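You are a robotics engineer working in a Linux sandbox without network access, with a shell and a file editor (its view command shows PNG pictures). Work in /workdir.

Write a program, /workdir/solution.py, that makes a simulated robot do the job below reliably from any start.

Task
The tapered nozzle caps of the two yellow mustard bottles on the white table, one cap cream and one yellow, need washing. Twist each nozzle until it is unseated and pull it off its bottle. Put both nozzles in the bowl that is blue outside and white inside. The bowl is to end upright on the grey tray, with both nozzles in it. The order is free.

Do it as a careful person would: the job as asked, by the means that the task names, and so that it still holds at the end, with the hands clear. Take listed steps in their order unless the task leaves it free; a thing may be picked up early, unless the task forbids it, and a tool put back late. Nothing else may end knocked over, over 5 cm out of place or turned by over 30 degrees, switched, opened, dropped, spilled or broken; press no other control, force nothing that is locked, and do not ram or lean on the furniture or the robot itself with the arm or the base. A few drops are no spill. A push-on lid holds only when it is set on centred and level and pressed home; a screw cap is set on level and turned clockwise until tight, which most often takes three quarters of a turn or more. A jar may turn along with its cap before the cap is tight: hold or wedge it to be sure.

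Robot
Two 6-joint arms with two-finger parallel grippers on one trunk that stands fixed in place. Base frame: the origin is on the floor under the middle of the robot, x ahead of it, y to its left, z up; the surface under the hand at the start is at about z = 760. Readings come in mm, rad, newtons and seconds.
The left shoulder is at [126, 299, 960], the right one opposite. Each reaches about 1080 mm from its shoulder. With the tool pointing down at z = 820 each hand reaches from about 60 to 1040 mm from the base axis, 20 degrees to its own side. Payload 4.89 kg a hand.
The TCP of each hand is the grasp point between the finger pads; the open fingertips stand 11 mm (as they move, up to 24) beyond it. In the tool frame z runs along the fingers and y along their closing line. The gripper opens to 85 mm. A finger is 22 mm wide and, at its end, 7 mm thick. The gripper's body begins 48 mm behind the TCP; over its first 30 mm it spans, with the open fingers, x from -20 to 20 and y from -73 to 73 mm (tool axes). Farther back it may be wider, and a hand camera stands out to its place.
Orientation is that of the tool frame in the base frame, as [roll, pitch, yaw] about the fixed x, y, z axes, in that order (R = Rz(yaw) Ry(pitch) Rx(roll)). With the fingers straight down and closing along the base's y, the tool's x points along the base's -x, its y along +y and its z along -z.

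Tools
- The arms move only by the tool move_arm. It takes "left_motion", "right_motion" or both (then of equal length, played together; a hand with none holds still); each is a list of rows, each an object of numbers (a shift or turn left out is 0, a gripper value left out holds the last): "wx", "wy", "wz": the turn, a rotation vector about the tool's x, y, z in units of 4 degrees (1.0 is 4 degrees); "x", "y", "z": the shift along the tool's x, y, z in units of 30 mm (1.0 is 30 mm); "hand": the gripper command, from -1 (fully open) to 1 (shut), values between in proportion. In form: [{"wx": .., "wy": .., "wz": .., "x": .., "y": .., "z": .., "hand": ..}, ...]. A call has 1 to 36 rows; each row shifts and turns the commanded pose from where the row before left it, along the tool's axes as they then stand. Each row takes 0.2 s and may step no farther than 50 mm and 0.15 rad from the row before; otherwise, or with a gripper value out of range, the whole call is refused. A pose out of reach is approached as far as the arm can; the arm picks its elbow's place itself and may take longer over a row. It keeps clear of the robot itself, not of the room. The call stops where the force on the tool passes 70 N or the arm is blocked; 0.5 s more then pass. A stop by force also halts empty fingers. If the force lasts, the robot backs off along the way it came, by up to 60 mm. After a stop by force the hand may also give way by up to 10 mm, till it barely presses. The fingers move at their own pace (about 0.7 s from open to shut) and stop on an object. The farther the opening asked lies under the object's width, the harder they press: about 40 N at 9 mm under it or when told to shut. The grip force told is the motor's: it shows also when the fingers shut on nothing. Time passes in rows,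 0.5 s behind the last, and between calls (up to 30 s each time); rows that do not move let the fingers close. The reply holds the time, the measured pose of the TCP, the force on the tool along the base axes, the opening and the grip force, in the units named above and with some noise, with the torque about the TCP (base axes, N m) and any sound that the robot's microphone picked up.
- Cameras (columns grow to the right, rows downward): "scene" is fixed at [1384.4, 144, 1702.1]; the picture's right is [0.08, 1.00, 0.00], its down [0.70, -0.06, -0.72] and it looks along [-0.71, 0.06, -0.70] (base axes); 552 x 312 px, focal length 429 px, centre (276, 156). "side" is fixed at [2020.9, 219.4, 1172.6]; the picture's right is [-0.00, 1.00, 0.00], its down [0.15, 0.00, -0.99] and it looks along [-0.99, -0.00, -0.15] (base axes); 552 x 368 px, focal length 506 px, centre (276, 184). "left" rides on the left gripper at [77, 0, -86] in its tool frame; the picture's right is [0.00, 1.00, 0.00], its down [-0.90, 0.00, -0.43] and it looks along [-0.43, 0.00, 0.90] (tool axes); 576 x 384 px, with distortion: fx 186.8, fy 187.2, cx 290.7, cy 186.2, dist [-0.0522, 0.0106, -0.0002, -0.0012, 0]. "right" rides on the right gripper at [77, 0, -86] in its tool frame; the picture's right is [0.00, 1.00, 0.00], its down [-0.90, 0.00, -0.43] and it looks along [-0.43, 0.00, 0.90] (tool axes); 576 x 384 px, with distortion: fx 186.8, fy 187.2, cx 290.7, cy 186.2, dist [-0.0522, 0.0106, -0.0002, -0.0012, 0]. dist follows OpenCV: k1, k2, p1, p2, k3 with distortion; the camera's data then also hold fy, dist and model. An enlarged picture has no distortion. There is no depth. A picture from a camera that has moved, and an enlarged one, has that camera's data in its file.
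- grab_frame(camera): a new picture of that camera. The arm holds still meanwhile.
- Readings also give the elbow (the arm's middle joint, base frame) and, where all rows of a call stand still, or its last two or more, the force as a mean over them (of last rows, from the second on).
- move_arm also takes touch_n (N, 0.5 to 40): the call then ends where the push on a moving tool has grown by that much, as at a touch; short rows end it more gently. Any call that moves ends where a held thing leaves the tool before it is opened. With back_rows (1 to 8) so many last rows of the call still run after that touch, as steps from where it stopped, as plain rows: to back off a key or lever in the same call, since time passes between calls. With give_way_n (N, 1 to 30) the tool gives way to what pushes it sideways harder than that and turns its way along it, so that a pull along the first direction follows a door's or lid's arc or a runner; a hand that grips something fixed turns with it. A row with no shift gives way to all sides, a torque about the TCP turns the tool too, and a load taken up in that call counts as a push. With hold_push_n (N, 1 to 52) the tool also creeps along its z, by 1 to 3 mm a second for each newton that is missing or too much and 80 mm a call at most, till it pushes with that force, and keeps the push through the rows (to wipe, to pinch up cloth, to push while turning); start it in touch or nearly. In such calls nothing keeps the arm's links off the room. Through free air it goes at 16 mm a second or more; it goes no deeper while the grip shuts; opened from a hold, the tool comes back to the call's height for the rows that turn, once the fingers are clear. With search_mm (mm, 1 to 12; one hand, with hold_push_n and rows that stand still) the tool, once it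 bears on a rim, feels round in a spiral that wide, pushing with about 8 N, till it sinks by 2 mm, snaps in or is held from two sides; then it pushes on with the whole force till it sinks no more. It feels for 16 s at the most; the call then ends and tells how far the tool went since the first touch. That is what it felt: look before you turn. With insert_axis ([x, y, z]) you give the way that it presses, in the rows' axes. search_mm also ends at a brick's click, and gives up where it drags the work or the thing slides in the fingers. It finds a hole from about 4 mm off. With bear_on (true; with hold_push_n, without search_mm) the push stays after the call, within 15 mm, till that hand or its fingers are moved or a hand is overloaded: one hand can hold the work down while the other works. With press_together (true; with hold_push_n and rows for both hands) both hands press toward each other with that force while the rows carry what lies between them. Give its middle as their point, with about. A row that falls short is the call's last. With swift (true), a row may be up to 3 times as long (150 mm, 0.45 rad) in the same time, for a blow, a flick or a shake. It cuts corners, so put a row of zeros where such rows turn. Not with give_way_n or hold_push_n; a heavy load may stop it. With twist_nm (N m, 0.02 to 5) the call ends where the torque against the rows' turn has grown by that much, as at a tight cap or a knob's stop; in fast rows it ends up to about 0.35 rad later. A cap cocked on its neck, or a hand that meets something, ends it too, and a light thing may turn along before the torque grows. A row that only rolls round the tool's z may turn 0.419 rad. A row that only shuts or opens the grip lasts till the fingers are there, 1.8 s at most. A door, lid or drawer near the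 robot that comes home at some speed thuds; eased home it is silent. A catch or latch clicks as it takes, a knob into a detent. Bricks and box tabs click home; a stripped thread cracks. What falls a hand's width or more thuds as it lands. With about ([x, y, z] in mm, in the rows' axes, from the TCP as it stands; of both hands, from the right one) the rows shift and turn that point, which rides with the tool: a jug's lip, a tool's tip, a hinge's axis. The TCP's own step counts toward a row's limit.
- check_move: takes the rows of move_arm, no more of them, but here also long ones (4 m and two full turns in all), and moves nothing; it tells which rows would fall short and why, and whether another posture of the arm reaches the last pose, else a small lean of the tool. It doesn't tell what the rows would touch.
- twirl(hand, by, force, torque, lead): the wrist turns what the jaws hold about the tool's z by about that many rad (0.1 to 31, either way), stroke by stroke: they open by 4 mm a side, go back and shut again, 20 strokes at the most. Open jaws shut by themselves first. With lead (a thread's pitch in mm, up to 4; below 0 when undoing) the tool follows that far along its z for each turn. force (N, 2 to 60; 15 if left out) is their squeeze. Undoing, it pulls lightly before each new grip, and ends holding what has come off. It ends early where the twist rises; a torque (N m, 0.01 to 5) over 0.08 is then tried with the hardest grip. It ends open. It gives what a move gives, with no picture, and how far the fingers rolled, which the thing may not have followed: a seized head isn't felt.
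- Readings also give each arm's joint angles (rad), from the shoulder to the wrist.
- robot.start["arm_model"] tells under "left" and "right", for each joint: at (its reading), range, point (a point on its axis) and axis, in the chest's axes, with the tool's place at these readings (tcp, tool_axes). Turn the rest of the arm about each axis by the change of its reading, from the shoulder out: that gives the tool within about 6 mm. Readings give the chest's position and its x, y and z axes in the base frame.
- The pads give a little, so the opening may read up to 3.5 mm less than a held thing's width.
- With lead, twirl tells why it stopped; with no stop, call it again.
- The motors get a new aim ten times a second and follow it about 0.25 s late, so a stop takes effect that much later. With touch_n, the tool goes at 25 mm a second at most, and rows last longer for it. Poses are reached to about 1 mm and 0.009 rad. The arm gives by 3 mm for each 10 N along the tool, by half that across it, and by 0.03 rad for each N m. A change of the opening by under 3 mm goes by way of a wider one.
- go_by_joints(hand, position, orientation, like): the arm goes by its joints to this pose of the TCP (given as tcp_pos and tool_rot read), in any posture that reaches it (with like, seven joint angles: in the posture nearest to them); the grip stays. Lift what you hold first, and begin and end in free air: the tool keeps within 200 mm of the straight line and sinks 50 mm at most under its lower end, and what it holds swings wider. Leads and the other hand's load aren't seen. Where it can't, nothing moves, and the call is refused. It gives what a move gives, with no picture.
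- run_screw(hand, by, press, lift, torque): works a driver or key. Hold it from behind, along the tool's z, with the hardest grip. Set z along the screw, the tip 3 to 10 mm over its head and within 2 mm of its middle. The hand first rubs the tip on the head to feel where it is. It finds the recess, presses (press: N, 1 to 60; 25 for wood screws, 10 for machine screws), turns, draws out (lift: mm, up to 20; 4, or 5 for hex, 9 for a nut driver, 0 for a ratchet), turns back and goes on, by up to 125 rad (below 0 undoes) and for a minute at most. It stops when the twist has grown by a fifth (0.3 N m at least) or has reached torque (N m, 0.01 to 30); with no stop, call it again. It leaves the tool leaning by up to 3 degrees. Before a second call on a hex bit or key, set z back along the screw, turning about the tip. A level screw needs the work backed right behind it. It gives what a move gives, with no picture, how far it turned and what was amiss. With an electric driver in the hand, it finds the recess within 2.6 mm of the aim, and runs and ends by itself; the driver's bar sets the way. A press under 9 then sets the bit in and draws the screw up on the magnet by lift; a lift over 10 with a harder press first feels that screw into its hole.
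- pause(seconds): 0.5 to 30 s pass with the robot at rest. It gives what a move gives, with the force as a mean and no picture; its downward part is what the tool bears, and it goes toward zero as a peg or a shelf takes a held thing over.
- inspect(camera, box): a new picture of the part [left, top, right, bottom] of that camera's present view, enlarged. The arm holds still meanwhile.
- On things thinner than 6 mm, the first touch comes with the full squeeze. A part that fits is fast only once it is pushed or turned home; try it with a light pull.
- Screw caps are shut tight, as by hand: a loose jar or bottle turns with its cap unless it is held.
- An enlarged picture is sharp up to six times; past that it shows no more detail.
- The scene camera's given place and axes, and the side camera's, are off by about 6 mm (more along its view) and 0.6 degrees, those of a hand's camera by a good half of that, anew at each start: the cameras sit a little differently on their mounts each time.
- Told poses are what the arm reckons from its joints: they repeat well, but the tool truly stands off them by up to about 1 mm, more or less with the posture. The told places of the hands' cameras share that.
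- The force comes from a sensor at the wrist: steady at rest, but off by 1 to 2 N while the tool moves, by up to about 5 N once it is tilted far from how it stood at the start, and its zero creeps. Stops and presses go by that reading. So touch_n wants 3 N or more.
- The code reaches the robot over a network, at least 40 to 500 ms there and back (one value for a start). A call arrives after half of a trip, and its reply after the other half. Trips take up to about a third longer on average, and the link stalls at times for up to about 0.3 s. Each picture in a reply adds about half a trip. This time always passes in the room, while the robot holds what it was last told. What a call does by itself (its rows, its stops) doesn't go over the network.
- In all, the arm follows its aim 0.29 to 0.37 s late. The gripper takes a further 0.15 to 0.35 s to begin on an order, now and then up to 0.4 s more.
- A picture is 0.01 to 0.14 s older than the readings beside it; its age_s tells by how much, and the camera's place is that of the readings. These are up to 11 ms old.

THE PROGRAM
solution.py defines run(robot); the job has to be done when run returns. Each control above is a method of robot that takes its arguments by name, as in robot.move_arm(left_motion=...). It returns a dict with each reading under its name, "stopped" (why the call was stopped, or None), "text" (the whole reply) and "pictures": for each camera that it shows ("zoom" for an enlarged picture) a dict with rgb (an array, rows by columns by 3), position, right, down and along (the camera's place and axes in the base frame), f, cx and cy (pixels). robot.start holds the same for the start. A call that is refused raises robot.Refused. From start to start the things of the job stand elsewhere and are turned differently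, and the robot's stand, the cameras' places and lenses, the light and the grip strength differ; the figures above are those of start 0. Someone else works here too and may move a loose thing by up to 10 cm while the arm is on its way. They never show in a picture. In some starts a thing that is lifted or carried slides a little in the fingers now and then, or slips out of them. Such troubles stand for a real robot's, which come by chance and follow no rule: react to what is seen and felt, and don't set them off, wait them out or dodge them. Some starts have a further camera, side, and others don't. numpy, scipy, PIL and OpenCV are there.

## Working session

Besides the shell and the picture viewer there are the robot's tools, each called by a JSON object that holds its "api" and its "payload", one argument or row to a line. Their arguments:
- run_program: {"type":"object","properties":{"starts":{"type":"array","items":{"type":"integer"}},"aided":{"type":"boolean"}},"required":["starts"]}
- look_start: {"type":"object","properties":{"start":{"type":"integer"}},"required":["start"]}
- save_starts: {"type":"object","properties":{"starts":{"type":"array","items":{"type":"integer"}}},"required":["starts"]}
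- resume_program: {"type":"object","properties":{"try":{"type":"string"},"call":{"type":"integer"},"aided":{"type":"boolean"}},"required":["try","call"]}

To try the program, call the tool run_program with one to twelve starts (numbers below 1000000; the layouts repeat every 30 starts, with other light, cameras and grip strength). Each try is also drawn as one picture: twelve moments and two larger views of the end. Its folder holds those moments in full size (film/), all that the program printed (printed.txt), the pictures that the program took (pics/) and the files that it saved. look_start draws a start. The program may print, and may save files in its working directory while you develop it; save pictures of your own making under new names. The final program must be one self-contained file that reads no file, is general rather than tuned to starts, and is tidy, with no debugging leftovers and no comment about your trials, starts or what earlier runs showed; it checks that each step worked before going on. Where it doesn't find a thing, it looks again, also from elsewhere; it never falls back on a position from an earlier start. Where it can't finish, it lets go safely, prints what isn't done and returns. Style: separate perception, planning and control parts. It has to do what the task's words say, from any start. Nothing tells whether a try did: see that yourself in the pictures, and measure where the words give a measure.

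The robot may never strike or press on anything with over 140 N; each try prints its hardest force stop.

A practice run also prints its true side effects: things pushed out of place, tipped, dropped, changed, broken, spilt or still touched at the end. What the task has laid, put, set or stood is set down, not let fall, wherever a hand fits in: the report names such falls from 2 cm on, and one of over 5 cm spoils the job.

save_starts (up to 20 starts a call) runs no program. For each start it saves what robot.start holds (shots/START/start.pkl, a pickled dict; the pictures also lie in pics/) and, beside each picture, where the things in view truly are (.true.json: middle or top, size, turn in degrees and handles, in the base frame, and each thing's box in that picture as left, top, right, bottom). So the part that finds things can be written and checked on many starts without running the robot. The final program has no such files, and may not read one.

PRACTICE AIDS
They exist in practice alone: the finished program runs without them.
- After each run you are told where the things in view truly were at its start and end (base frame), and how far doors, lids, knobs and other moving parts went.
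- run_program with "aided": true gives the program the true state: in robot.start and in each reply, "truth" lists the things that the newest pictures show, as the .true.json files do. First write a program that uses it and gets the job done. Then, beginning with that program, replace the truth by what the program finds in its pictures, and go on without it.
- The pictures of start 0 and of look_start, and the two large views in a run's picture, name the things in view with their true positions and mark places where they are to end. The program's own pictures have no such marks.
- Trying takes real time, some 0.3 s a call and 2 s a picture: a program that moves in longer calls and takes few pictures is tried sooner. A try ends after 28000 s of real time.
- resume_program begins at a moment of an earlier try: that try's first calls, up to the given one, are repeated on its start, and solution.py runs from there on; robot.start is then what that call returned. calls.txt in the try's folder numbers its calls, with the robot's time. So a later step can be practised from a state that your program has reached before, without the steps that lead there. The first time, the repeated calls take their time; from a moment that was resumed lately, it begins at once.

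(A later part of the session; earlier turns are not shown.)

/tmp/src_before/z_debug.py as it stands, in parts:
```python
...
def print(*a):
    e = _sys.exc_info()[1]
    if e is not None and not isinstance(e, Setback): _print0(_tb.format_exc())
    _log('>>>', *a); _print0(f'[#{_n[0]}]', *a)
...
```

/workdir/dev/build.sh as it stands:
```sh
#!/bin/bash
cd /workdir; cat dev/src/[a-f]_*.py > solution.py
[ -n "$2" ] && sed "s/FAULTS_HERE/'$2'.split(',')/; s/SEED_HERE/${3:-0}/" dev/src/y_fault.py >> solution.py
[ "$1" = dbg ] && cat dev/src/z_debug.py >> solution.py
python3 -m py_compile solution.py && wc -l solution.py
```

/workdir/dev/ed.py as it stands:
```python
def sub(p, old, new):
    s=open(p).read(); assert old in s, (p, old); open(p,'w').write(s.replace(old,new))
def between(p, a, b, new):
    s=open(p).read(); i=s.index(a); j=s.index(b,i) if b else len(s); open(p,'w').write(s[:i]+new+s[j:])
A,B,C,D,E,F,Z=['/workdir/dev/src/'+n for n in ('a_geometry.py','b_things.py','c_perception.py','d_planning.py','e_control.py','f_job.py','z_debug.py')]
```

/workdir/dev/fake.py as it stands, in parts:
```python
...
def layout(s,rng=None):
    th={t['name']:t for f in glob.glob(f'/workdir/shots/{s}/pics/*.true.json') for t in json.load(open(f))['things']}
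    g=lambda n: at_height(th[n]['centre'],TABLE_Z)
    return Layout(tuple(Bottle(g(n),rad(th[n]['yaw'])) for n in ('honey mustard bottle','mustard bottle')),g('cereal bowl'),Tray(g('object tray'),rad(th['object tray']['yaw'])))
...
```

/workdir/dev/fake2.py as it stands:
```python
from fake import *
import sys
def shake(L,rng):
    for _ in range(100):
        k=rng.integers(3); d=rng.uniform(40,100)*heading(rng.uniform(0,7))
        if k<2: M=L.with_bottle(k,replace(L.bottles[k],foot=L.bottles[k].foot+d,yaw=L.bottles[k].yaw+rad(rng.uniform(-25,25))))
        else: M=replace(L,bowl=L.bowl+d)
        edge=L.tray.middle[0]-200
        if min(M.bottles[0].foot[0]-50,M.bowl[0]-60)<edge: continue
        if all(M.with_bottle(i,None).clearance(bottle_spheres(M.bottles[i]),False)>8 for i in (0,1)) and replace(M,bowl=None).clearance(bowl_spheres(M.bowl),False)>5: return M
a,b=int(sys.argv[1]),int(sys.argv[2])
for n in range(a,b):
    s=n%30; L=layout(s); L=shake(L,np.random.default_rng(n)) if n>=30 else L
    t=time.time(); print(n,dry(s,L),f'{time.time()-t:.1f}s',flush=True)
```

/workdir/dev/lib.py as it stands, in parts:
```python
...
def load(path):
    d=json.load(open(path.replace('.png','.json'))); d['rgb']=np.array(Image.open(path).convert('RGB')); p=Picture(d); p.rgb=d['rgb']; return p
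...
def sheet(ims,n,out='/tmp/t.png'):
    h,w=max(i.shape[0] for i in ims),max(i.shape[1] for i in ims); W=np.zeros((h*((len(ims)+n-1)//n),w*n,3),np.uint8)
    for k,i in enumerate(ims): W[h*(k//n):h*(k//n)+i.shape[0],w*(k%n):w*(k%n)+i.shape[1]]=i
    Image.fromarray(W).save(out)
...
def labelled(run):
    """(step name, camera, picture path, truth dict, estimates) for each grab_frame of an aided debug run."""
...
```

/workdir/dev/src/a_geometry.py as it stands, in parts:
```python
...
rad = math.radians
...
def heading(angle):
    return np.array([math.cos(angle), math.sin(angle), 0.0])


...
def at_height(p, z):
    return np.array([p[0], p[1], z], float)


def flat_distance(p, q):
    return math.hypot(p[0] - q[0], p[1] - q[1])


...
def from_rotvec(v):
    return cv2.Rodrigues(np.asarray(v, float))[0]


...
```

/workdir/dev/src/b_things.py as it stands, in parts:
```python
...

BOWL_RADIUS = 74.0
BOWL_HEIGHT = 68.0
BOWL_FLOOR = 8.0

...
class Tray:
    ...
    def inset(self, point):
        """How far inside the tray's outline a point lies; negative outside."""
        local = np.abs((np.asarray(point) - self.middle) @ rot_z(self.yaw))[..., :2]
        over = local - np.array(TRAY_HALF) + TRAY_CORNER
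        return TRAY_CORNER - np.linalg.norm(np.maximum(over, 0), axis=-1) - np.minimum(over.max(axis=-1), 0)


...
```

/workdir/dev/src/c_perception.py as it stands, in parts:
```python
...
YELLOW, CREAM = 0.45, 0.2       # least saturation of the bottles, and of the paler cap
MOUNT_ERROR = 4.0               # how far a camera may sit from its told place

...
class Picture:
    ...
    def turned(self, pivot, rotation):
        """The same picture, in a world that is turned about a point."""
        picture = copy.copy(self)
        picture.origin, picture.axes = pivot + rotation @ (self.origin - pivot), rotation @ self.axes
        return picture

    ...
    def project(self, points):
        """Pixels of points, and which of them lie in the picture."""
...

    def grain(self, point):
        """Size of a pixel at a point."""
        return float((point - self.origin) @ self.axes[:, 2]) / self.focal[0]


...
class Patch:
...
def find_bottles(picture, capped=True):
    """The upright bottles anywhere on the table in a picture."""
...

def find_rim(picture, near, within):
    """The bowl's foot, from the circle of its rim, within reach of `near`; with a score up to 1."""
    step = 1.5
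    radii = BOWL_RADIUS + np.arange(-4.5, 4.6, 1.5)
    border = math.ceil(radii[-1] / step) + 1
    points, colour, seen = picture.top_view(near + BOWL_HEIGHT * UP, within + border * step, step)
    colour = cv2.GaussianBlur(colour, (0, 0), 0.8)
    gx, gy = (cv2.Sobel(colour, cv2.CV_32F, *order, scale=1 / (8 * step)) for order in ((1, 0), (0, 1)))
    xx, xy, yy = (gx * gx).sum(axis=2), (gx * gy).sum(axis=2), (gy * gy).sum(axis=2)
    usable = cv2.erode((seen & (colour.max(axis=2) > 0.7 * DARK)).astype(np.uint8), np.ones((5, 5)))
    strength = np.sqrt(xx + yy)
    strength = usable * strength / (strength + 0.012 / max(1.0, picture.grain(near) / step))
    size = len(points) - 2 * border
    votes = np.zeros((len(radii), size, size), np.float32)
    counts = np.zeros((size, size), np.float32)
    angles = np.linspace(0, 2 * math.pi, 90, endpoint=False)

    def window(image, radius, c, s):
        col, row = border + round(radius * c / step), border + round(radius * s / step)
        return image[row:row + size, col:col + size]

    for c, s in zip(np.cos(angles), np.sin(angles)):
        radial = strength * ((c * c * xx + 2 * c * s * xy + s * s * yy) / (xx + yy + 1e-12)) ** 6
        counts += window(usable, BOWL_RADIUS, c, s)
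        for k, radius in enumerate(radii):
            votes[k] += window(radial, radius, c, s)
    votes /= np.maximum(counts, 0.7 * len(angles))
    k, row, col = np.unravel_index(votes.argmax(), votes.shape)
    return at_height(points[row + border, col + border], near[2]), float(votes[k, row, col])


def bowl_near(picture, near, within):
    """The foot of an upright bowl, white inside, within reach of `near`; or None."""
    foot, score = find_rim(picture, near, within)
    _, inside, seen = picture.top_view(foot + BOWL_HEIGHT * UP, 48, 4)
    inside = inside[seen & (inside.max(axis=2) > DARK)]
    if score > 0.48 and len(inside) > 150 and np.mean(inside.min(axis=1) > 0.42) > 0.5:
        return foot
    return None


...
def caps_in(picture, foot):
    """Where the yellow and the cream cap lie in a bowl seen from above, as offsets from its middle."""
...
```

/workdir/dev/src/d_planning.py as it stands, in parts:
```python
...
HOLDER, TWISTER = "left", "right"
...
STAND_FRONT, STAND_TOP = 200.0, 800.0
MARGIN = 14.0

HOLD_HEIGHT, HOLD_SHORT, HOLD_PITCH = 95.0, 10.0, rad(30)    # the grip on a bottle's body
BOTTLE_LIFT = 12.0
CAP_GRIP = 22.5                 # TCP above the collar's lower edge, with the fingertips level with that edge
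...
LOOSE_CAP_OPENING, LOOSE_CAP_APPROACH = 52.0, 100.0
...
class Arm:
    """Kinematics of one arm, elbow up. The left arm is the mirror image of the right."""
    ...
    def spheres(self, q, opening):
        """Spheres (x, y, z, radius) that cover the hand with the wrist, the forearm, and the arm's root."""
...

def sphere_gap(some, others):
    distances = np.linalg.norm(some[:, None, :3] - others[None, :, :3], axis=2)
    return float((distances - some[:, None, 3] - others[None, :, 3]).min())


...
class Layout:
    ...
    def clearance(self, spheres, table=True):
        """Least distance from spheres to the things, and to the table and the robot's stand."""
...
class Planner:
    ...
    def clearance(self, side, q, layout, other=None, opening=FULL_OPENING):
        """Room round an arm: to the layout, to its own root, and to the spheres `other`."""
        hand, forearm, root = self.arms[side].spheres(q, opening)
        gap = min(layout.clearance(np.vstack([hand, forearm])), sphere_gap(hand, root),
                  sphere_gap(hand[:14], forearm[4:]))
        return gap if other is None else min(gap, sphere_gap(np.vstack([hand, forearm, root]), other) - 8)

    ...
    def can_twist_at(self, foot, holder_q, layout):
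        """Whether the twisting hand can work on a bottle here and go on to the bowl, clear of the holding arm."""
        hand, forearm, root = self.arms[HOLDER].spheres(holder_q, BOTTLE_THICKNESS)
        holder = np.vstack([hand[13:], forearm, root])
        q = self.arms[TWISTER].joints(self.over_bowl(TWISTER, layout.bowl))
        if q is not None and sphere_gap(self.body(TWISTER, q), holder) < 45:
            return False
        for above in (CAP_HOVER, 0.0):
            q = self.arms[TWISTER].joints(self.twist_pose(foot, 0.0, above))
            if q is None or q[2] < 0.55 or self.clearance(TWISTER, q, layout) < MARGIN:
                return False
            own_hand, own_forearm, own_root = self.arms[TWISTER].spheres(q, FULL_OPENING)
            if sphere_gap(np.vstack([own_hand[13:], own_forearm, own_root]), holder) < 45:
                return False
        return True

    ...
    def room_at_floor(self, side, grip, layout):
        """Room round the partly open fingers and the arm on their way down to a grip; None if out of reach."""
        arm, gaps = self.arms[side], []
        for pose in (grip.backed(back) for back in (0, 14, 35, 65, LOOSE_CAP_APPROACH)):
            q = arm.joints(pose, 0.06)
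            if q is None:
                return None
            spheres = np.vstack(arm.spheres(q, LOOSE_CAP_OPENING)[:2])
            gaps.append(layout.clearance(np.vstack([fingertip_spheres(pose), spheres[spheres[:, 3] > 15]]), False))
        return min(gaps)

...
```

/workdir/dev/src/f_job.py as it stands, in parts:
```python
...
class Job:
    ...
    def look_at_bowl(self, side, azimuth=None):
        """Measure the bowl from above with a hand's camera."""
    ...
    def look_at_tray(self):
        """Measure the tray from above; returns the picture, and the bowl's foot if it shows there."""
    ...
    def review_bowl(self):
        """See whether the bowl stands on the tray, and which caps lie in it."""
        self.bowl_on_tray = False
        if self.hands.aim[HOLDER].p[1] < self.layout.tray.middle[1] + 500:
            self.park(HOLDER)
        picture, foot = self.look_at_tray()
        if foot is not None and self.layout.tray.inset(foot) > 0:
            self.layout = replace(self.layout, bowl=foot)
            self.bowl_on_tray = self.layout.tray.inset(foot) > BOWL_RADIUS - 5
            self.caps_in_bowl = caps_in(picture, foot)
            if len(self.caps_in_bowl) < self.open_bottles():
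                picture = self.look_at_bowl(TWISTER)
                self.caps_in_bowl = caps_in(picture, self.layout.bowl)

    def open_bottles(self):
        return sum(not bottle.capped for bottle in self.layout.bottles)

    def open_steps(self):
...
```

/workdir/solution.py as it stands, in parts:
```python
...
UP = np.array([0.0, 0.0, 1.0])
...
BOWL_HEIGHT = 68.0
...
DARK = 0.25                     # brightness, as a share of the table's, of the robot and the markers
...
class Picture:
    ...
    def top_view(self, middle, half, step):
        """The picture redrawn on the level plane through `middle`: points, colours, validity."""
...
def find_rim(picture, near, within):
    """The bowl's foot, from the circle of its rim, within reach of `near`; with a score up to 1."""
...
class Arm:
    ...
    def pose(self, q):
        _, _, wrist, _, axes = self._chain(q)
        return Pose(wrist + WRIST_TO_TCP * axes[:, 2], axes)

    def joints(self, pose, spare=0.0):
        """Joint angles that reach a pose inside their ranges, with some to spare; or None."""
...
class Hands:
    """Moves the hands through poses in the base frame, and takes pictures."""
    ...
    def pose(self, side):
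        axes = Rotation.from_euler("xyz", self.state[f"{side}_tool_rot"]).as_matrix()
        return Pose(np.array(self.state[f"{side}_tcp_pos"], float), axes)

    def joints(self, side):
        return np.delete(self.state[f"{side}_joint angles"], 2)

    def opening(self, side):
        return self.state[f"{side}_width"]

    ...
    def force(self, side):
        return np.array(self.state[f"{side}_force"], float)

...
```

{"api": "resume_program", "payload": {
  "try": "runs/016_start134",
  "call": 77,
  "aided": true
}}

```text
start 134: the program ran to its end; ended at 128 s after 25 calls; force stops 0; side effects: mustard bottle was pushed out of place; mustard bottle is still touched; picture: runs/017_start134/film.png
truly, at the start (base frame, mm): honey mustard bottle middle [580.0, 541.0, 840.0], turned -51.0 degrees; nozzle cap middle [580.0, 541.0, 929.0], turned -51.0 degrees; bowl top [637.0, 364.0, 768.0], turned -62.0 degrees; mustard bottle middle [962.0, 395.0, 843.0], turned 90.0 degrees; nozzle cap middle [962.0, 395.0, 932.0], turned 90.0 degrees; cereal bowl middle [637.0, 364.0, 794.0], turned -62.0 degrees; object tray middle [650.0, -110.0, 771.0], turned 0.0 degrees
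truly, at the end (base frame, mm): honey mustard bottle middle [580.0, 541.0, 840.0], turned -51.0 degrees; nozzle cap middle [580.0, 541.0, 929.0], turned -51.0 degrees; bowl top [649.0, -105.0, 772.0], turned -87.0 degrees; mustard bottle middle [646.0, 181.0, 854.0], turned 91.0 degrees; nozzle cap middle [646.0, 181.0, 943.0], turned 91.0 degrees; cereal bowl middle [649.0, -105.0, 798.0], turned -87.0 degrees; object tray middle [650.0, -110.0, 771.0], turned 0.0 degrees; marker board middle [955.0, 388.0, 761.0], turned -2.0 degrees; kitchen scale tare button middle [734.0, -415.0, 779.0], slid to -0.0 (shut 0.0, open 2.0)
truly, parts that move: kitchen scale tare button slides from 0 (shut) to 2 (open) mm: -0 at the start, -0 to -0 on the way, -0 at the end
chest [-0.1, 0.1, 959.9] [956.8, 403.1, 867.2] [-3.136, 1.045, 1.681] True
7 [818. 308. 867.] [ 1.  1. -6.] [ -31.   83.  135.  184.   56. -196.] [([580.0, 541.0, 840.0], 0)]
8 [801. 297. 867.] [ 2.  0. -6.] [ -30.   80.  142.  189.   56. -195.] [([580.0, 541.0, 840.0], 0)]
9 [784. 285. 867.] [ 2. -0. -6.] [ -30.   76.  149.  194.   56. -193.] [([580.0, 541.0, 840.0], 0)]
10 [767. 274. 866.] [ 2.  0. -6.] [ -29.   73.  156.  199.   55. -192.] [([580.0, 541.0, 840.0], 0)]
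11 [748. 261. 866.] [ 2.  1. -6.] [ -28.   70.  163.  204.   55. -190.] [([580.0, 541.0, 840.0], 0)]
12 [732. 250. 866.] [ 2. -0. -6.] [ -26.   67.  169.  209.   55. -188.] [([580.0, 541.0, 840.0], 0)]
13 [714. 238. 866.] [ 1.  0. -6.] [ -26.   64.  175.  214.   55. -186.] [([580.0, 541.0, 840.0], 0)]
14 [697. 226. 866.] [ 2. -1. -6.] [ -24.   62.  181.  219.   54. -184.] [([580.0, 541.0, 840.0], 0)]
15 [680. 215. 867.] [ 2.  0. -6.] [ -23.   59.  187.  224.   54. -182.] [([580.0, 541.0, 840.0], 0)]
16 [663. 202. 867.] [ 1.  1. -5.] [ -22.   57.  192.  230.   54. -179.] [([580.0, 541.0, 840.0], 0)]
17 [645. 191. 867.] [ 2. -0. -6.] [ -20.   55.  198.  235.   53. -176.] [([580.0, 541.0, 840.0], 0)]
```

```bash
cd /workdir; cat dev/src/[a-e]_*.py > solution.py; cat >> solution.py <<'E'

def run(robot):
    np.set_printoptions(precision=0, suppress=True, linewidth=200)
    h = Hands(robot)
    print(robot.start['stopped'], h.pose('left').p, h.force('left'), robot.start['left_torque'], h.opening('left'), np.round(h.joints('left') * 100))
    r = robot.grab_frame(camera='scene')
    print([(x['name'][:6], x['centre'], x.get('tilt')) for x in r['truth'] if x['name'][:4] in ('hone', 'must')])
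    robot.inspect(camera='scene', box=[230, 90, 470, 310])
    if 'side' in robot.start['pictures'] or True:
        try: robot.grab_frame(camera='side')
        except Exception as e: print(e)
E
```

```text
(no output)
```

{"api": "resume_program", "payload": {
  "try": "runs/016_start134",
  "call": 81,
  "aided": true
}}

```text
start 134: the program ran to its end; ended at 122 s after 3 calls; force stops 0; side effects: mustard honey tipped; mustard honey was pushed out of place; mustard bottle was pushed out of place; mustard bottle is still touched; picture: runs/018_start134/film.png
truly, at the start (base frame, mm): honey mustard bottle middle [580.0, 541.0, 840.0], turned -51.0 degrees; nozzle cap middle [580.0, 541.0, 929.0], turned -51.0 degrees; bowl top [637.0, 364.0, 768.0], turned -62.0 degrees; mustard bottle middle [962.0, 395.0, 843.0], turned 90.0 degrees; nozzle cap middle [962.0, 395.0, 932.0], turned 90.0 degrees; cereal bowl middle [637.0, 364.0, 794.0], turned -62.0 degrees; object tray middle [650.0, -110.0, 771.0], turned 0.0 degrees
truly, at the end (base frame, mm): honey mustard bottle middle [494.0, 481.0, 787.0], turned -55.0 degrees; nozzle cap middle [421.0, 430.0, 788.0], turned -55.0 degrees; bowl top [649.0, -105.0, 772.0], turned -87.0 degrees; mustard bottle middle [654.0, 180.0, 866.0], turned 91.0 degrees; nozzle cap middle [652.0, 178.0, 954.0], turned 91.0 degrees; cereal bowl middle [649.0, -105.0, 798.0], turned -87.0 degrees; object tray middle [650.0, -110.0, 771.0], turned 0.0 degrees; marker board middle [955.0, 388.0, 761.0], turned -2.0 degrees; kitchen scale tare button middle [734.0, -415.0, 779.0], slid to -0.0 (shut 0.0, open 2.0)
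truly, parts that move: kitchen scale tare button slides from 0 (shut) to 2 (open) mm: -0 at the start, -0 to -0 on the way, -0 at the end
stopped in row 7 (left hand): the arm was blocked (forearm on something outside); the commanded pose is now the measured one [652. 190. 878.] [ 1. -1. -6.] [-0.11, 0.01, -0.1] 54.2 [ -20.   53.  196.  235.   54. -175.]
[('honey ', [494.0, 481.0, 787.0], 90), ('mustar', [654.0, 180.0, 866.0], 1)]
```

```bash
cd /workdir; ls runs/017_start134/pics runs/018_start134/pics | grep png | tr '\n' ' '; cat > /tmp/v.py <<'E'
exec(open('/workdir/dev/lib.py').read())
st=pickle.load(open('/workdir/shots/14/start.pkl','rb')); arm=Arm('left',st)
fs=sorted(glob.glob('runs/017_start134/pics/*zoom*.png'))+sorted(glob.glob('runs/018_start134/pics/*zoom*.png'))
qs=[[-29,73,156,199,55,-192],[-26,67,169,209,55,-188],[-24,62,181,219,54,-184],[-20,53,196,235,54,-175]]
ims=[]
for f,q in zip(fs,qs):
    p=load(f); im=p.rgb.copy(); S=np.vstack(arm.spheres(np.array(q)/100,54)[:2])
    px,_=p.project(S[:,:3])
    for s,(u,v) in zip(S,px): cv2.circle(im,(int(u),int(v)),int(s[3]/p.grain(s[:3])),(255,0,0),1)
    ims.append(cv2.resize(im,None,fx=500/im.shape[0],fy=500/im.shape[0]))
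sheet(ims,2)
E
python3 /tmp/v.py
```

```text
098_scene.png 100_scene.png 102_scene.png 104_scene.png 105_zoom.png 107_scene.png 109_scene.png 110_zoom.png 112_scene.png 114_scene.png 115_zoom.png 117_scene.png 119_scene.png 121_scene.png 102_scene.png 103_zoom.png 104_side.png 
```

View /tmp/t.png

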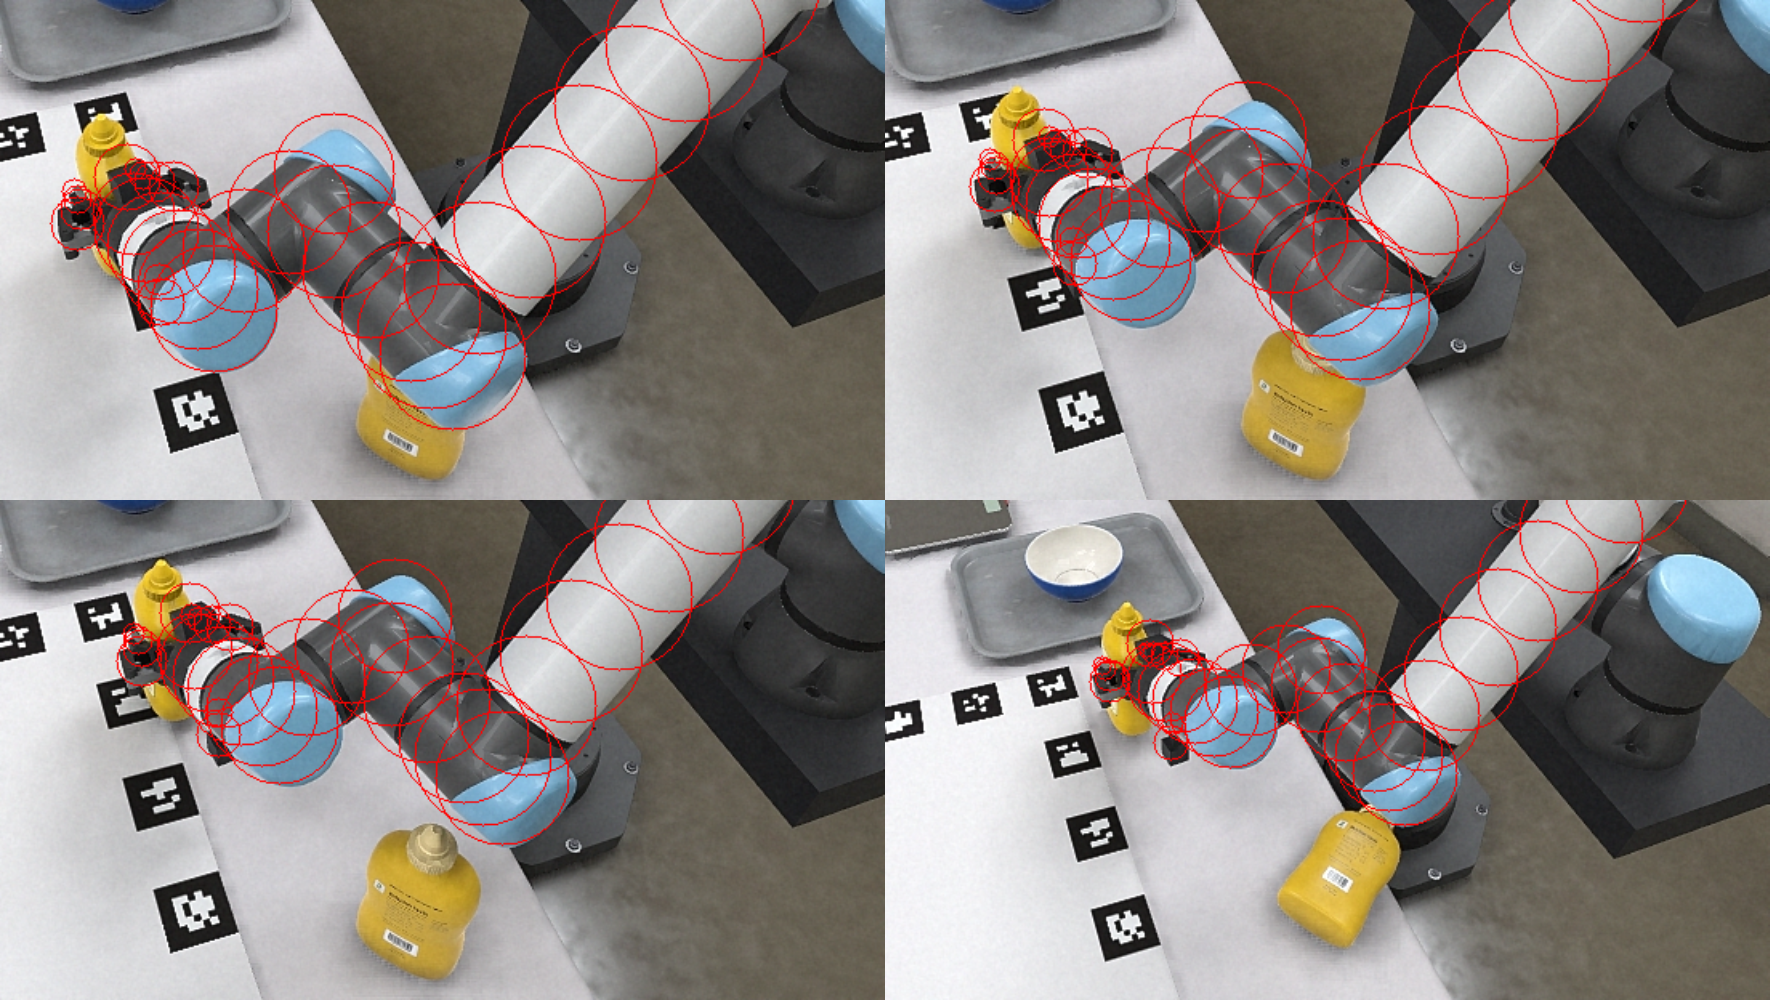

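{"api": "resume_program", "payload": {
  "try": "runs/016_start134",
  "call": 80,
  "aided": true
}}

```text
start 134: the program ran to its end; ended at 119 s after 3 calls; force stops 0; side effects: mustard bottle was pushed out of place; mustard bottle is still touched; mustard honey/cap is still touched; picture: runs/019_start134/film.png
truly, at the start (base frame, mm): honey mustard bottle middle [580.0, 541.0, 840.0], turned -51.0 degrees; nozzle cap middle [580.0, 541.0, 929.0], turned -51.0 degrees; bowl top [637.0, 364.0, 768.0], turned -62.0 degrees; mustard bottle middle [962.0, 395.0, 843.0], turned 90.0 degrees; nozzle cap middle [962.0, 395.0, 932.0], turned 90.0 degrees; cereal bowl middle [637.0, 364.0, 794.0], turned -62.0 degrees; object tray middle [650.0, -110.0, 771.0], turned 0.0 degrees
truly, at the end (base frame, mm): honey mustard bottle middle [550.0, 523.0, 842.0], turned -53.0 degrees; nozzle cap middle [519.0, 504.0, 923.0], turned -53.0 degrees; bowl top [649.0, -105.0, 772.0], turned -87.0 degrees; mustard bottle middle [651.0, 180.0, 856.0], turned 91.0 degrees; nozzle cap middle [651.0, 180.0, 945.0], turned 91.0 degrees; cereal bowl middle [649.0, -105.0, 798.0], turned -87.0 degrees; object tray middle [650.0, -110.0, 771.0], turned 0.0 degrees; marker board middle [955.0, 388.0, 761.0], turned -2.0 degrees; kitchen scale tare button middle [734.0, -415.0, 779.0], slid to -0.0 (shut 0.0, open 2.0)
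truly, parts that move: kitchen scale tare button slides from 0 (shut) to 2 (open) mm: -0 at the start, -0 to -0 on the way, -0 at the end
None [650. 190. 869.] [ 1. -0. -6.] [-0.05, 0.06, -0.14] 54.2 [ -20.   55.  196.  235.   53. -175.]
[('honey ', [550.0, 523.0, 842.0], 24), ('mustar', [651.0, 180.0, 856.0], 0)]
```

```bash
cd /workdir; export OMP_NUM_THREADS=1 OPENBLAS_NUM_THREADS=1; cp dev/v_015.py solution.py; cat > /tmp/v.py <<'E'
exec(open('/workdir/dev/lib.py').read())
fs=[f for f in sorted(glob.glob('runs/016_start139/pics/*.png'),key=lambda p:int(os.path.basename(p).split('_')[0])) if '000_' not in f and 'scene' not in f][:6]
ims=[]
for f in fs:
    p=load(f); n=np.array([487,215,761.]); foot,sc=find_rim(p,n,140)
    _, inside, seen = p.top_view(foot + BOWL_HEIGHT * UP, 48, 4); inside = inside[seen & (inside.max(axis=2) > DARK)]
    print(f[-13:],foot,round(sc,2),len(inside),np.round(np.percentile(inside.min(axis=1),[10,50,90])*100) if len(inside) else None,(p.rgb[100,100]/p.colour[100,100]))
    ims.append(p.rgb)
sheet([cv2.resize(i,None,fx=.8,fy=.8) for i in ims],3)
E
python3 /tmp/v.py
```

```text
003_right.png [496.  198.5 761. ] 0.93 625 [79. 89. 99.] [255. 254. 240.]
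010_right.png [490. 212. 761.] 0.69 625 [74. 82. 98.] [241. 229. 216.]
015_right.png [490. 209. 761.] 0.51 619 [ 82.  92. 100.] [254. 241. 228.]
017_right.png [491.5 207.5 761. ] 0.44 590 [ 80.  92. 106.] [233. 219. 207.]
022_right.png [494.5 197.  761. ] 0.74 625 [ 81.  92. 100.] [255. 255. 254.]
026_right.png [488.5 215.  761. ] 0.67 625 [74. 83. 98.] [247. 234. 221.]
```

View /tmp/t.png

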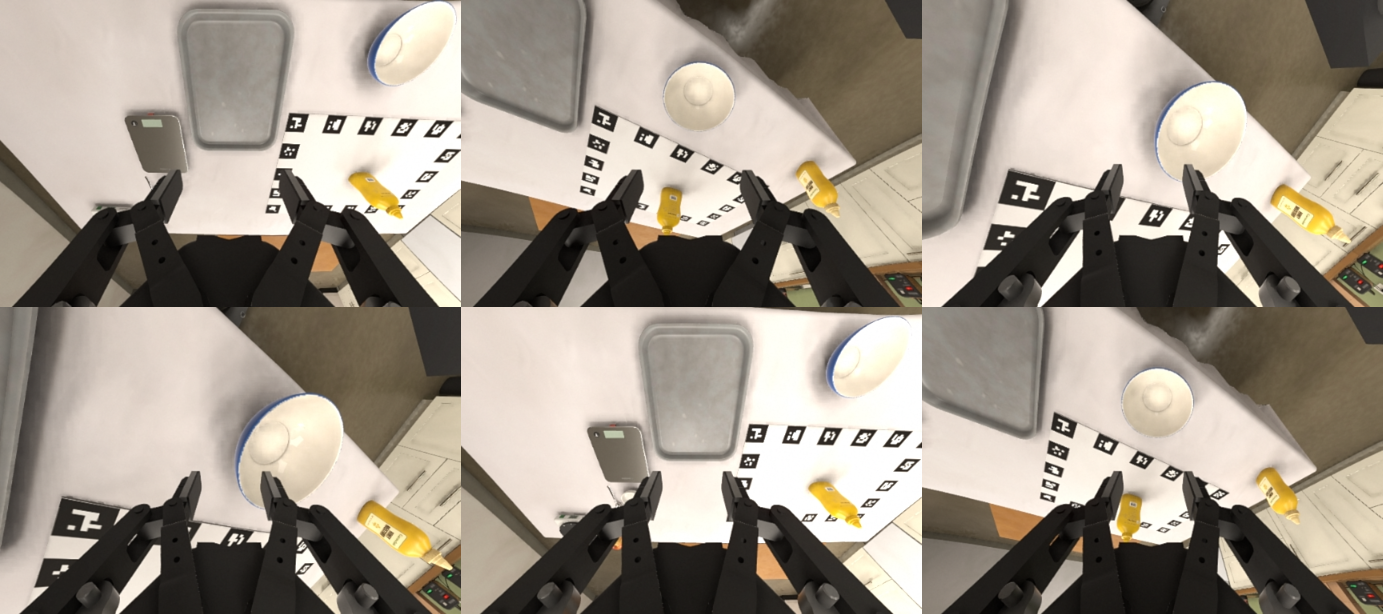

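```bash
cd /workdir; export OMP_NUM_THREADS=1 OPENBLAS_NUM_THREADS=1; cat > dev/e9.py <<'E'
exec(open('/workdir/dev/lib.py').read())
rng=np.random.default_rng(0); R=collections.defaultdict(list); Fa=collections.defaultdict(list)
for run in sorted(glob.glob('runs/01[1-4]_*')):
    for x in labelled(run):
        if x[0].startswith(('look_at_bowl','confirm_bowl','put_cap','look_at_tray')) and 'cereal' in x[3] and float(x[3]['cereal'][2])<3:
            t=at_height(x[3]['cereal'][0],x[3]['cereal'][0][2]-33); k=x[0][:11]
            if k=='look_at_tra' and t[2]<763: continue
            p=load(x[2]); f,s=find_rim(p,t,140); R[k].append((s,flat_distance(f,t),run[5:]))
            if k!='look_at_tra':
                n=t+260*heading(rng.uniform(0,7)); f,s=find_rim(p,n,140)
                if flat_distance(f,t)>20: Fa[k].append(s)
for k,v in R.items():
    a=np.array([r[:2] for r in v]); print(k,len(v),'score*100',np.percentile(a[:,0],[0,1,5,25,50])*100,'err',np.percentile(a[:,1],[50,95,100]),'false',np.percentile(Fa[k] or [0],[50,90,99,100])*100, sorted(v)[:2])
E
timeout 560 python3 dev/e9.py
```

```text
look_at_bow 128 score*100 [60.4 61.9 65.2 70.5 76.5] err [ 3.4  7.9 10.6] false [29.1 37.7 42.2 50.3] [(0.6035768985748291, 1.5, '013_start42'), (0.6136661171913147, 5.408326913195984, '011_start13')]
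confirm_bow 128 score*100 [62.  63.3 66.  68.7 71.1] err [ 4.5  9.1 12.8] false [30.  37.  40.1 40.9] [(0.6204319596290588, 9.604686356149273, '012_start20'), (0.6321248412132263, 8.74642784226795, '012_start20')]
look_at_tra 230 score*100 [77.4 78.2 79.1 85.5 87.6] err [ 3.4  6.7 10.8] false [0. 0. 0. 0.] [(0.7742749452590942, 4.242640687119285, '011_start5'), (0.7783962488174438, 2.1213203435596424, '014_start50')]
put_cap_in_ 76 score*100 [66.6 67.  68.  69.8 71.4] err [3.4 6.5 7.6] false [29.3 38.6 41.3 41.9] [(0.6662796139717102, 4.242640687119285, '011_start1'), (0.671603262424469, 4.242640687119285, '012_start27')]
```

```bash
cd /workdir; export OMP_NUM_THREADS=1 OPENBLAS_NUM_THREADS=1; cat > /tmp/v.py <<'E'
exec(open('/workdir/dev/lib.py').read())
print({k:v for k,v in json.load(open('runs/016_start139/pics/017_right.json')).items() if k in('f','fy','cx','cy','dist','model','age_s')})
ims=[]
for n in ('010','015','017'):
    p=load(f'runs/016_start139/pics/{n}_right.png'); near=np.array([487,215,761.]); foot,sc=find_rim(p,near,140)
    _,c,_=p.top_view(foot+68*UP,100,0.45); im=np.clip(c*220,0,255).astype(np.uint8).copy(); m=im.shape[0]//2
    for a in np.arange(0,6.28,0.15): cv2.circle(im,(int(m+74/.45*math.cos(a)),int(m+74/.45*math.sin(a))),1,(255,0,0),-1)
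    ims.append(im)
    print(n,[round(find_rim(p,near+dz*UP,30)[1],2) for dz in (-16,-8,0,8,16)],[[round(find_rim(p.turned(near+68*UP,from_rotvec(rad(s)*heading(a))),near,30)[1],2) for a in np.arange(8)*math.pi/4] for s in (2,5)])
sheet(ims,3)
E
python3 /tmp/v.py
```

```text
{'f': 186.8, 'cx': 290.7, 'cy': 186.2, 'fy': 187.2, 'dist': [-0.0522, 0.0106, -0.0002, -0.0012, 0], 'model': 'radial', 'age_s': 0.031}
010 [0.71, 0.7, 0.69, 0.63, 0.54] [[0.7, 0.69, 0.67, 0.67, 0.68, 0.67, 0.69, 0.7], [0.72, 0.7, 0.66, 0.66, 0.66, 0.68, 0.68, 0.71]]
015 [0.69, 0.69, 0.51, 0.42, 0.37] [[0.56, 0.56, 0.52, 0.49, 0.48, 0.48, 0.48, 0.53], [0.64, 0.6, 0.52, 0.5, 0.47, 0.49, 0.51, 0.58]]
017 [0.73, 0.67, 0.44, 0.41, 0.39] [[0.47, 0.49, 0.49, 0.46, 0.43, 0.43, 0.46, 0.48], [0.56, 0.53, 0.53, 0.54, 0.49, 0.45, 0.49, 0.51]]
```

View /tmp/t.png

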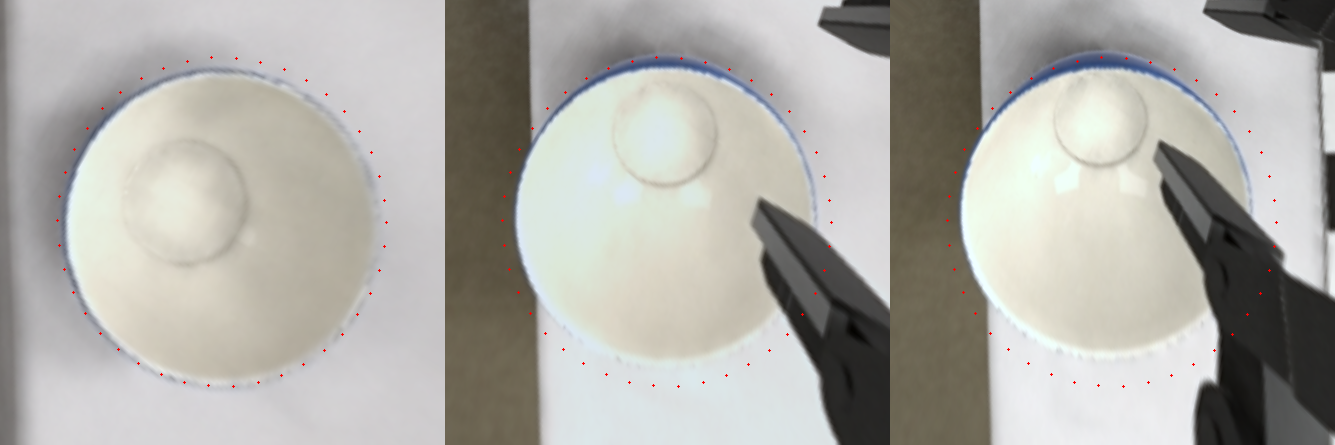

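```bash
cd /workdir; export OMP_NUM_THREADS=1 OPENBLAS_NUM_THREADS=1; cat > dev/e10.py <<'E'
exec(open('/workdir/dev/lib.py').read())
s=open('/workdir/dev/src/c_perception.py').read(); s=s[s.index('def find_rim'):s.index('def bowl_near')]
exec(s.replace('np.arange(-4.5, 4.6, 1.5)','np.arange(-14, 12.1, 1.0)').replace('float(votes[k, row, col])','float(votes[k, row, col]), radii[k]'))
D=[]
for run in sorted(glob.glob('runs/01[1-4]_*')):
    for x in labelled(run):
        if x[0].startswith(('look_at_bowl','confirm_bowl','put_cap','look_at_tray')) and 'cereal' in x[3] and float(x[3]['cereal'][2])<3:
            t=at_height(x[3]['cereal'][0]+0.3,x[3]['cereal'][0][2]-33); k=x[0][:11]
            if k=='look_at_tra' and t[2]<763: continue
            p=load(x[2]); f,sc,r=find_rim(p,t,25); D.append((run[5:],k,x[1],p.origin,p.axes,t,f,sc,r))
for n in ('010','015','017'):
    p=load(f'runs/016_start139/pics/{n}_right.png'); t=np.array([487,215,761.]); f,sc,r=find_rim(p,t,25); D.append(('139','confirm_bow','right',p.origin,p.axes,t,f,sc,r)); print(f,sc,r,p.origin[2]-829)
pickle.dump(D,open('/tmp/e10.pkl','wb'))
for k in ('look_at_tra','look_at_bow','confirm_bow','put_cap_in_'):
    d=[x for x in D if x[1]==k]; print(k,'height',np.percentile([x[3][2]-x[5][2]-68 for x in d],[0,50,100]),'r',np.percentile([x[8] for x in d],[0,5,25,50,75,95,100]),'score',np.percentile([x[7] for x in d],[0,50])*100)
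E
timeout 560 python3 dev/e10.py
```

```text
[488.5 213.5 761. ] 0.7135495543479919 68.0 284.5
[488.5 204.5 761. ] 0.7112607955932617 65.0 146.70000000000005
[488.5 201.5 761. ] 0.6840348839759827 63.0 108.79999999999995
look_at_tra height [357.  358.6 360.8] r [71. 72. 73. 74. 74. 75. 76.] score [77.4 87.6]
look_at_bow height [287.1 289.  293.3] r [69. 70. 71. 73. 74. 75. 76.] score [61.3 77.2]
confirm_bow height [108.8 146.7 284.5] r [63.  68.  70.  71.  72.  75.5 80. ] score [63.7 72.1]
put_cap_in_ height [135.8 139.4 141.8] r [68.  69.  71.  72.  73.2 76.5 79. ] score [67.1 71.9]
```

```bash
cd /workdir; export OMP_NUM_THREADS=1 OPENBLAS_NUM_THREADS=1; cat > /tmp/v.py <<'E'
exec(open('/workdir/dev/lib.py').read())
D=pickle.load(open('/tmp/e10.pkl','rb'))
def est(x,R,H,w):
    _,k,cam,o,ax,t,f,sc,r=x
    c=f+68*UP
    if w is None: return c
    v=(c-o)*R/r; S=ax@np.diag([1,1,w])@ax.T; d=S[:,2]/S[2,2]
    return o+v+d*(t[2]+H-o[2]-v[2])
for k in ('look_at_tra','look_at_bow','confirm_bow','put_cap_in_'):
    d=[x for x in D if x[1]==k]
    A=np.array([[1,-1/(x[3][2]-x[5][2]-68)] for x in d]); 
    for R,H,w in ((74,68,None),(72,68,1),(72,68,3),(73,68,1),(74,64,1),(74,64,3),(73,66,1),(73,66,2),(73,66,4),(75,62,2)):
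        e=np.array([flat_distance(est(x,R,H,w),x[5]) for x in d]); print(k,(R,H,w),np.percentile(e,[50,90,100]),end=' | ')
        if k=='confirm_bow': print('139:',e[-2:],end='')
        print()
A=np.array([[1,1/(x[3][2]-x[5][2]-68)] for x in D]); print(np.linalg.lstsq(A,[x[8] for x in D],rcond=None)[0])
E
python3 /tmp/v.py | grep -v look_at_tra
```

```text
look_at_bow (74, 68, None) [ 3.4  7.6 10.5] | 
look_at_bow (72, 68, 1) [ 3.4  7.4 10.5] | 
look_at_bow (72, 68, 3) [ 3.4  7.7 10.5] | 
look_at_bow (73, 68, 1) [4.1 6.7 9.5] | 
look_at_bow (74, 64, 1) [ 4.4  7.3 10.6] | 
look_at_bow (74, 64, 3) [4.  7.3 9.6] | 
look_at_bow (73, 66, 1) [4.1 6.7 9.5] | 
look_at_bow (73, 66, 2) [3.1 6.9 9.7] | 
look_at_bow (73, 66, 4) [ 4.1  7.6 10.2] | 
look_at_bow (75, 62, 2) [3.9 7.8 9.6] | 
confirm_bow (74, 68, None) [ 4.7  8.1 13.6] | 139: [10.6 13.6]
confirm_bow (72, 68, 1) [3.6 6.4 9.1] | 139: [4.7 5.5]
confirm_bow (72, 68, 3) [3.3 6.3 7.8] | 139: [1.2 0.3]
confirm_bow (73, 68, 1) [3.9 6.5 9.7] | 139: [6.7 7.4]
confirm_bow (74, 64, 1) [ 4.7  8.1 11.5] | 139: [8.8 9.4]
confirm_bow (74, 64, 3) [ 4.   7.1 10.1] | 139: [3.4 4. ]
confirm_bow (73, 66, 1) [3.9 6.5 9.7] | 139: [6.7 7.4]
confirm_bow (73, 66, 2) [3.6 5.8 8.3] | 139: [2.8 3.5]
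confirm_bow (73, 66, 4) [3.4 6.  8. ] | 139: [1.4 1.1]
confirm_bow (75, 62, 2) [ 5.7  8.9 12.3] | 139: [6.9 7.6]
put_cap_in_ (74, 68, None) [3.4 6.2 8.1] | 
put_cap_in_ (72, 68, 1) [3.3 6.6 8.5] | 
put_cap_in_ (72, 68, 3) [3.5 6.  8.3] | 
put_cap_in_ (73, 68, 1) [3.4 5.8 8.1] | 
put_cap_in_ (74, 64, 1) [3.3 5.7 7.8] | 
put_cap_in_ (74, 64, 3) [2.9 5.8 7.8] | 
put_cap_in_ (73, 66, 1) [3.4 5.8 8.1] | 
put_cap_in_ (73, 66, 2) [3.1 5.7 8. ] | 
put_cap_in_ (73, 66, 4) [3.2 5.9 7.9] | 
put_cap_in_ (75, 62, 2) [3.4 6.3 7.9] | 
[  74.4 -376.3]
```

```bash
cd /workdir; export OMP_NUM_THREADS=1 OPENBLAS_NUM_THREADS=1
cat > /tmp/p.py <<'E'
exec(open('/workdir/dev/ed.py').read())
sub(B,"BOWL_RADIUS = 74.0\n","BOWL_RADIUS = 74.0\nRIM_RADIUS = 72.0               # of the edge between its white and its blue\n")
sub(C,"MOUNT_ERROR = 4.0               # how far a camera may sit from its told place",
      "MOUNT_ERROR = np.array([4.0, 4.0, 7.0])     # how far a camera tends to sit from its told place, in its own axes")
sub(C,'''    step = 1.5
    radii = BOWL_RADIUS + np.arange(-4.5, 4.6, 1.5)
''','''    step = 1.5
    size_error = RIM_RADIUS * MOUNT_ERROR[2] / max(picture.origin[2] - near[2] - BOWL_HEIGHT, 90)
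    count = math.ceil((2 + 2.4 * size_error) / step)
    radii = RIM_RADIUS + step * np.arange(-count, count + 1)
''')
sub(C,"counts += window(usable, BOWL_RADIUS, c, s)","counts += window(usable, RIM_RADIUS, c, s)")
sub(C,'''    return at_height(points[row + border, col + border], near[2]), float(votes[k, row, col])
''','''    scale = 1 + (RIM_RADIUS / radii[k] - 1) * size_error ** 2 / (size_error ** 2 + 1.5)
    return at_height(picture.rescaled(points[row + border, col + border], scale), near[2]), float(votes[k, row, col])
''')
sub(C,'''    def grain(self, point):
''','''    def rescaled(self, point, scale):
        """The likeliest true place of something seen at a point of known height, if it is `scale` times as far."""
        moved = self.origin + scale * (point - self.origin)
        slack = self.axes @ (MOUNT_ERROR ** 2 * self.axes[2])
        return moved + slack * (point[2] - moved[2]) / slack[2]

    def grain(self, point):
''')
sub(D,"MARGIN = 14.0\n","MARGIN = 14.0\nLINK_PADDING = 24.0             # more room for wrist and forearm, where a touch is not felt\nGRIPPER_SPHERES = 13            # so many of an arm's first spheres cover its gripper\n")
sub(D,'''        gap = min(layout.clearance(np.vstack([hand, forearm])), sphere_gap(hand, root),
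                  sphere_gap(hand[:14], forearm[4:]))
''','''        gap = min(layout.clearance(padded(hand, forearm)), sphere_gap(hand, root),
                  sphere_gap(hand[:GRIPPER_SPHERES + 1], forearm[4:]))
''')
sub(D,'''def sphere_gap(some, others):
''','''def padded(hand, forearm):
    spheres = np.vstack([hand, forearm])
    spheres[GRIPPER_SPHERES + 2:, 3] += LINK_PADDING
    return spheres


def sphere_gap(some, others):
''')
sub(D,"hand[13:]","hand[GRIPPER_SPHERES:]")
sub(D,"spheres = np.vstack(arm.spheres(q, LOOSE_CAP_OPENING)[:2])","spheres = padded(*arm.spheres(q, LOOSE_CAP_OPENING)[:2])")
between(F,"        picture, foot = self.look_at_tray()\n","    def open_bottles",'''        picture, foot = self.look_at_tray()
        seen_on_tray = foot is not None and self.layout.tray.inset(foot) > 0
        if seen_on_tray:
            self.layout = replace(self.layout, bowl=foot)
            self.caps_in_bowl = caps_in(picture, foot)
        in_doubt = not seen_on_tray and self.layout.tray.inset(self.layout.bowl) > 0
        if in_doubt or len(self.caps_in_bowl) < self.open_bottles():
            picture = self.look_at_bowl(TWISTER)
            self.caps_in_bowl = caps_in(picture, self.layout.bowl)
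        self.bowl_on_tray = self.layout.tray.inset(self.layout.bowl) > BOWL_RADIUS - 5

''')
E
python3 /tmp/p.py; dev/build.sh; sed -i "s#^for run in sorted(glob.glob('runs/01\[1-4\]_\*')):#for run in sorted(glob.glob('runs/01[1-4]_*')):#" dev/e9.py
(timeout 560 python3 dev/e9.py | cut -c1-130) & (cd dev; timeout 560 python3 e5.py | head -6); wait
```

```text
1859 solution.py
116
above nan 0 mean [ 1.1 -0.4 -0.2] sd [4.4 2.5 1.3] max [12.4  7.5  9.8]
ready nan 0 mean [ 2.5 -0.4 -0.2] sd [5.3 2.2 2.1] max [17.   8.2 15.1]
poised nan 2 mean [ 2.3 -0.6 -0.9] sd [4.7 2.2 3.1] max [15.3  6.6  8.1]
joint nan 0 mean [ 0.2 -0.9  0. ] sd [2.4 2.8 1.2] max [10.4  7.7  7.9]
j12 nan 1 mean [ 2.2 -0.3 -0.2] sd [4.6 2.  2. ] max [13.8  5.3 18. ]
look_at_bow 128 score*100 [60.5 61.5 65.  70.4 76.1] err [ 3.5  8.  10.5] false [31.  39.4 44.4 52. ] [(0.6045575737953186, 1.8318
confirm_bow 128 score*100 [61.7 64.4 66.1 69.2 72. ] err [3.3 7.  8.7] false [32.6 39.5 45.8 48.9] [(0.6169328093528748, 7.5, '013
look_at_tra 230 score*100 [76.8 77.8 78.8 85.4 87.6] err [ 3.5  6.3 10.8] false [0. 0. 0. 0.] [(0.7678313255310059, 2.621932289133
put_cap_in_ 76 score*100 [66.6 66.7 67.9 69.9 71.4] err [3.1 5.9 7.8] false [31.4 41.4 45.1 45.4] [(0.6662108302116394, 4.22463618
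```

```bash
cd /workdir; export OMP_NUM_THREADS=1 OPENBLAS_NUM_THREADS=1
cat > /tmp/p.py <<'E'
exec(open('/workdir/dev/ed.py').read())
sub(D,"spheres[GRIPPER_SPHERES + 2:, 3]","spheres[GRIPPER_SPHERES:, 3]")
sub(C,"if score > 0.48 and","if score > 0.5 and")
E
python3 /tmp/p.py; cat > dev/e11.py <<'E'
exec(open('/workdir/dev/lib.py').read())
R=collections.defaultdict(list); N=collections.Counter()
for run in sorted(glob.glob('runs/01[1-4]_*'))[int(sys.argv[1])::2]:
    seen=collections.Counter()
    for x in labelled(run):
        k=x[0][:13]
        if k.startswith(('look_at_bo','look_at_tray','glance')) and seen[k]<1 and 'honey' in x[3] and 'mustar' in x[3]:
            seen[k]+=1; p=load(x[2]); F=find_bottles(p)
            for n in ('honey','mustar'):
                t=x[3][n][0]+0.4; d=flat_distance(t,p.origin)
                if k.startswith('look_at_bott') and d<220: continue
                e=[flat_distance(b.foot,t) for b in F]; N[k]+=1
                if e and min(e)<80: R[k].append(min(e))
for k,v in R.items(): print(k,len(v),N[k],np.percentile(v,[50,80,95,100]))
E
(timeout 560 python3 dev/e11.py 0) & (timeout 560 python3 dev/e11.py 1); wait
```

```text
look_at_tray< 22 42 [ 5.8 13.4 23.  23.5]
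glance_at_bot 42 42 [13.  16.8 22.8 29.6]
look_at_bowl< 33 42 [ 5.1 10.  20.8 25.9]
look_at_bottl 4 21 [5.8 5.9 6.  6. ]
look_at_tray< 22 42 [ 6.5 26.1 52.6 53.2]
glance_at_bot 41 42 [11.2 15.8 22.4 36.1]
look_at_bowl< 36 42 [ 7.5 18.1 40.8 44.7]
look_at_bottl 5 21 [ 5.3  9.5 15.8 17.9]
```

```bash
cd /workdir/dev; export OMP_NUM_THREADS=1 OPENBLAS_NUM_THREADS=1; (timeout 560 python3 fake2.py 0 75 > /tmp/f1.txt) & (timeout 560 python3 fake2.py 75 150 > /tmp/f2.txt); wait; cat /tmp/f1.txt /tmp/f2.txt | wc -l; grep -h "NO" /tmp/f1.txt /tmp/f2.txt | cut -c1-170
```

```text
150
```

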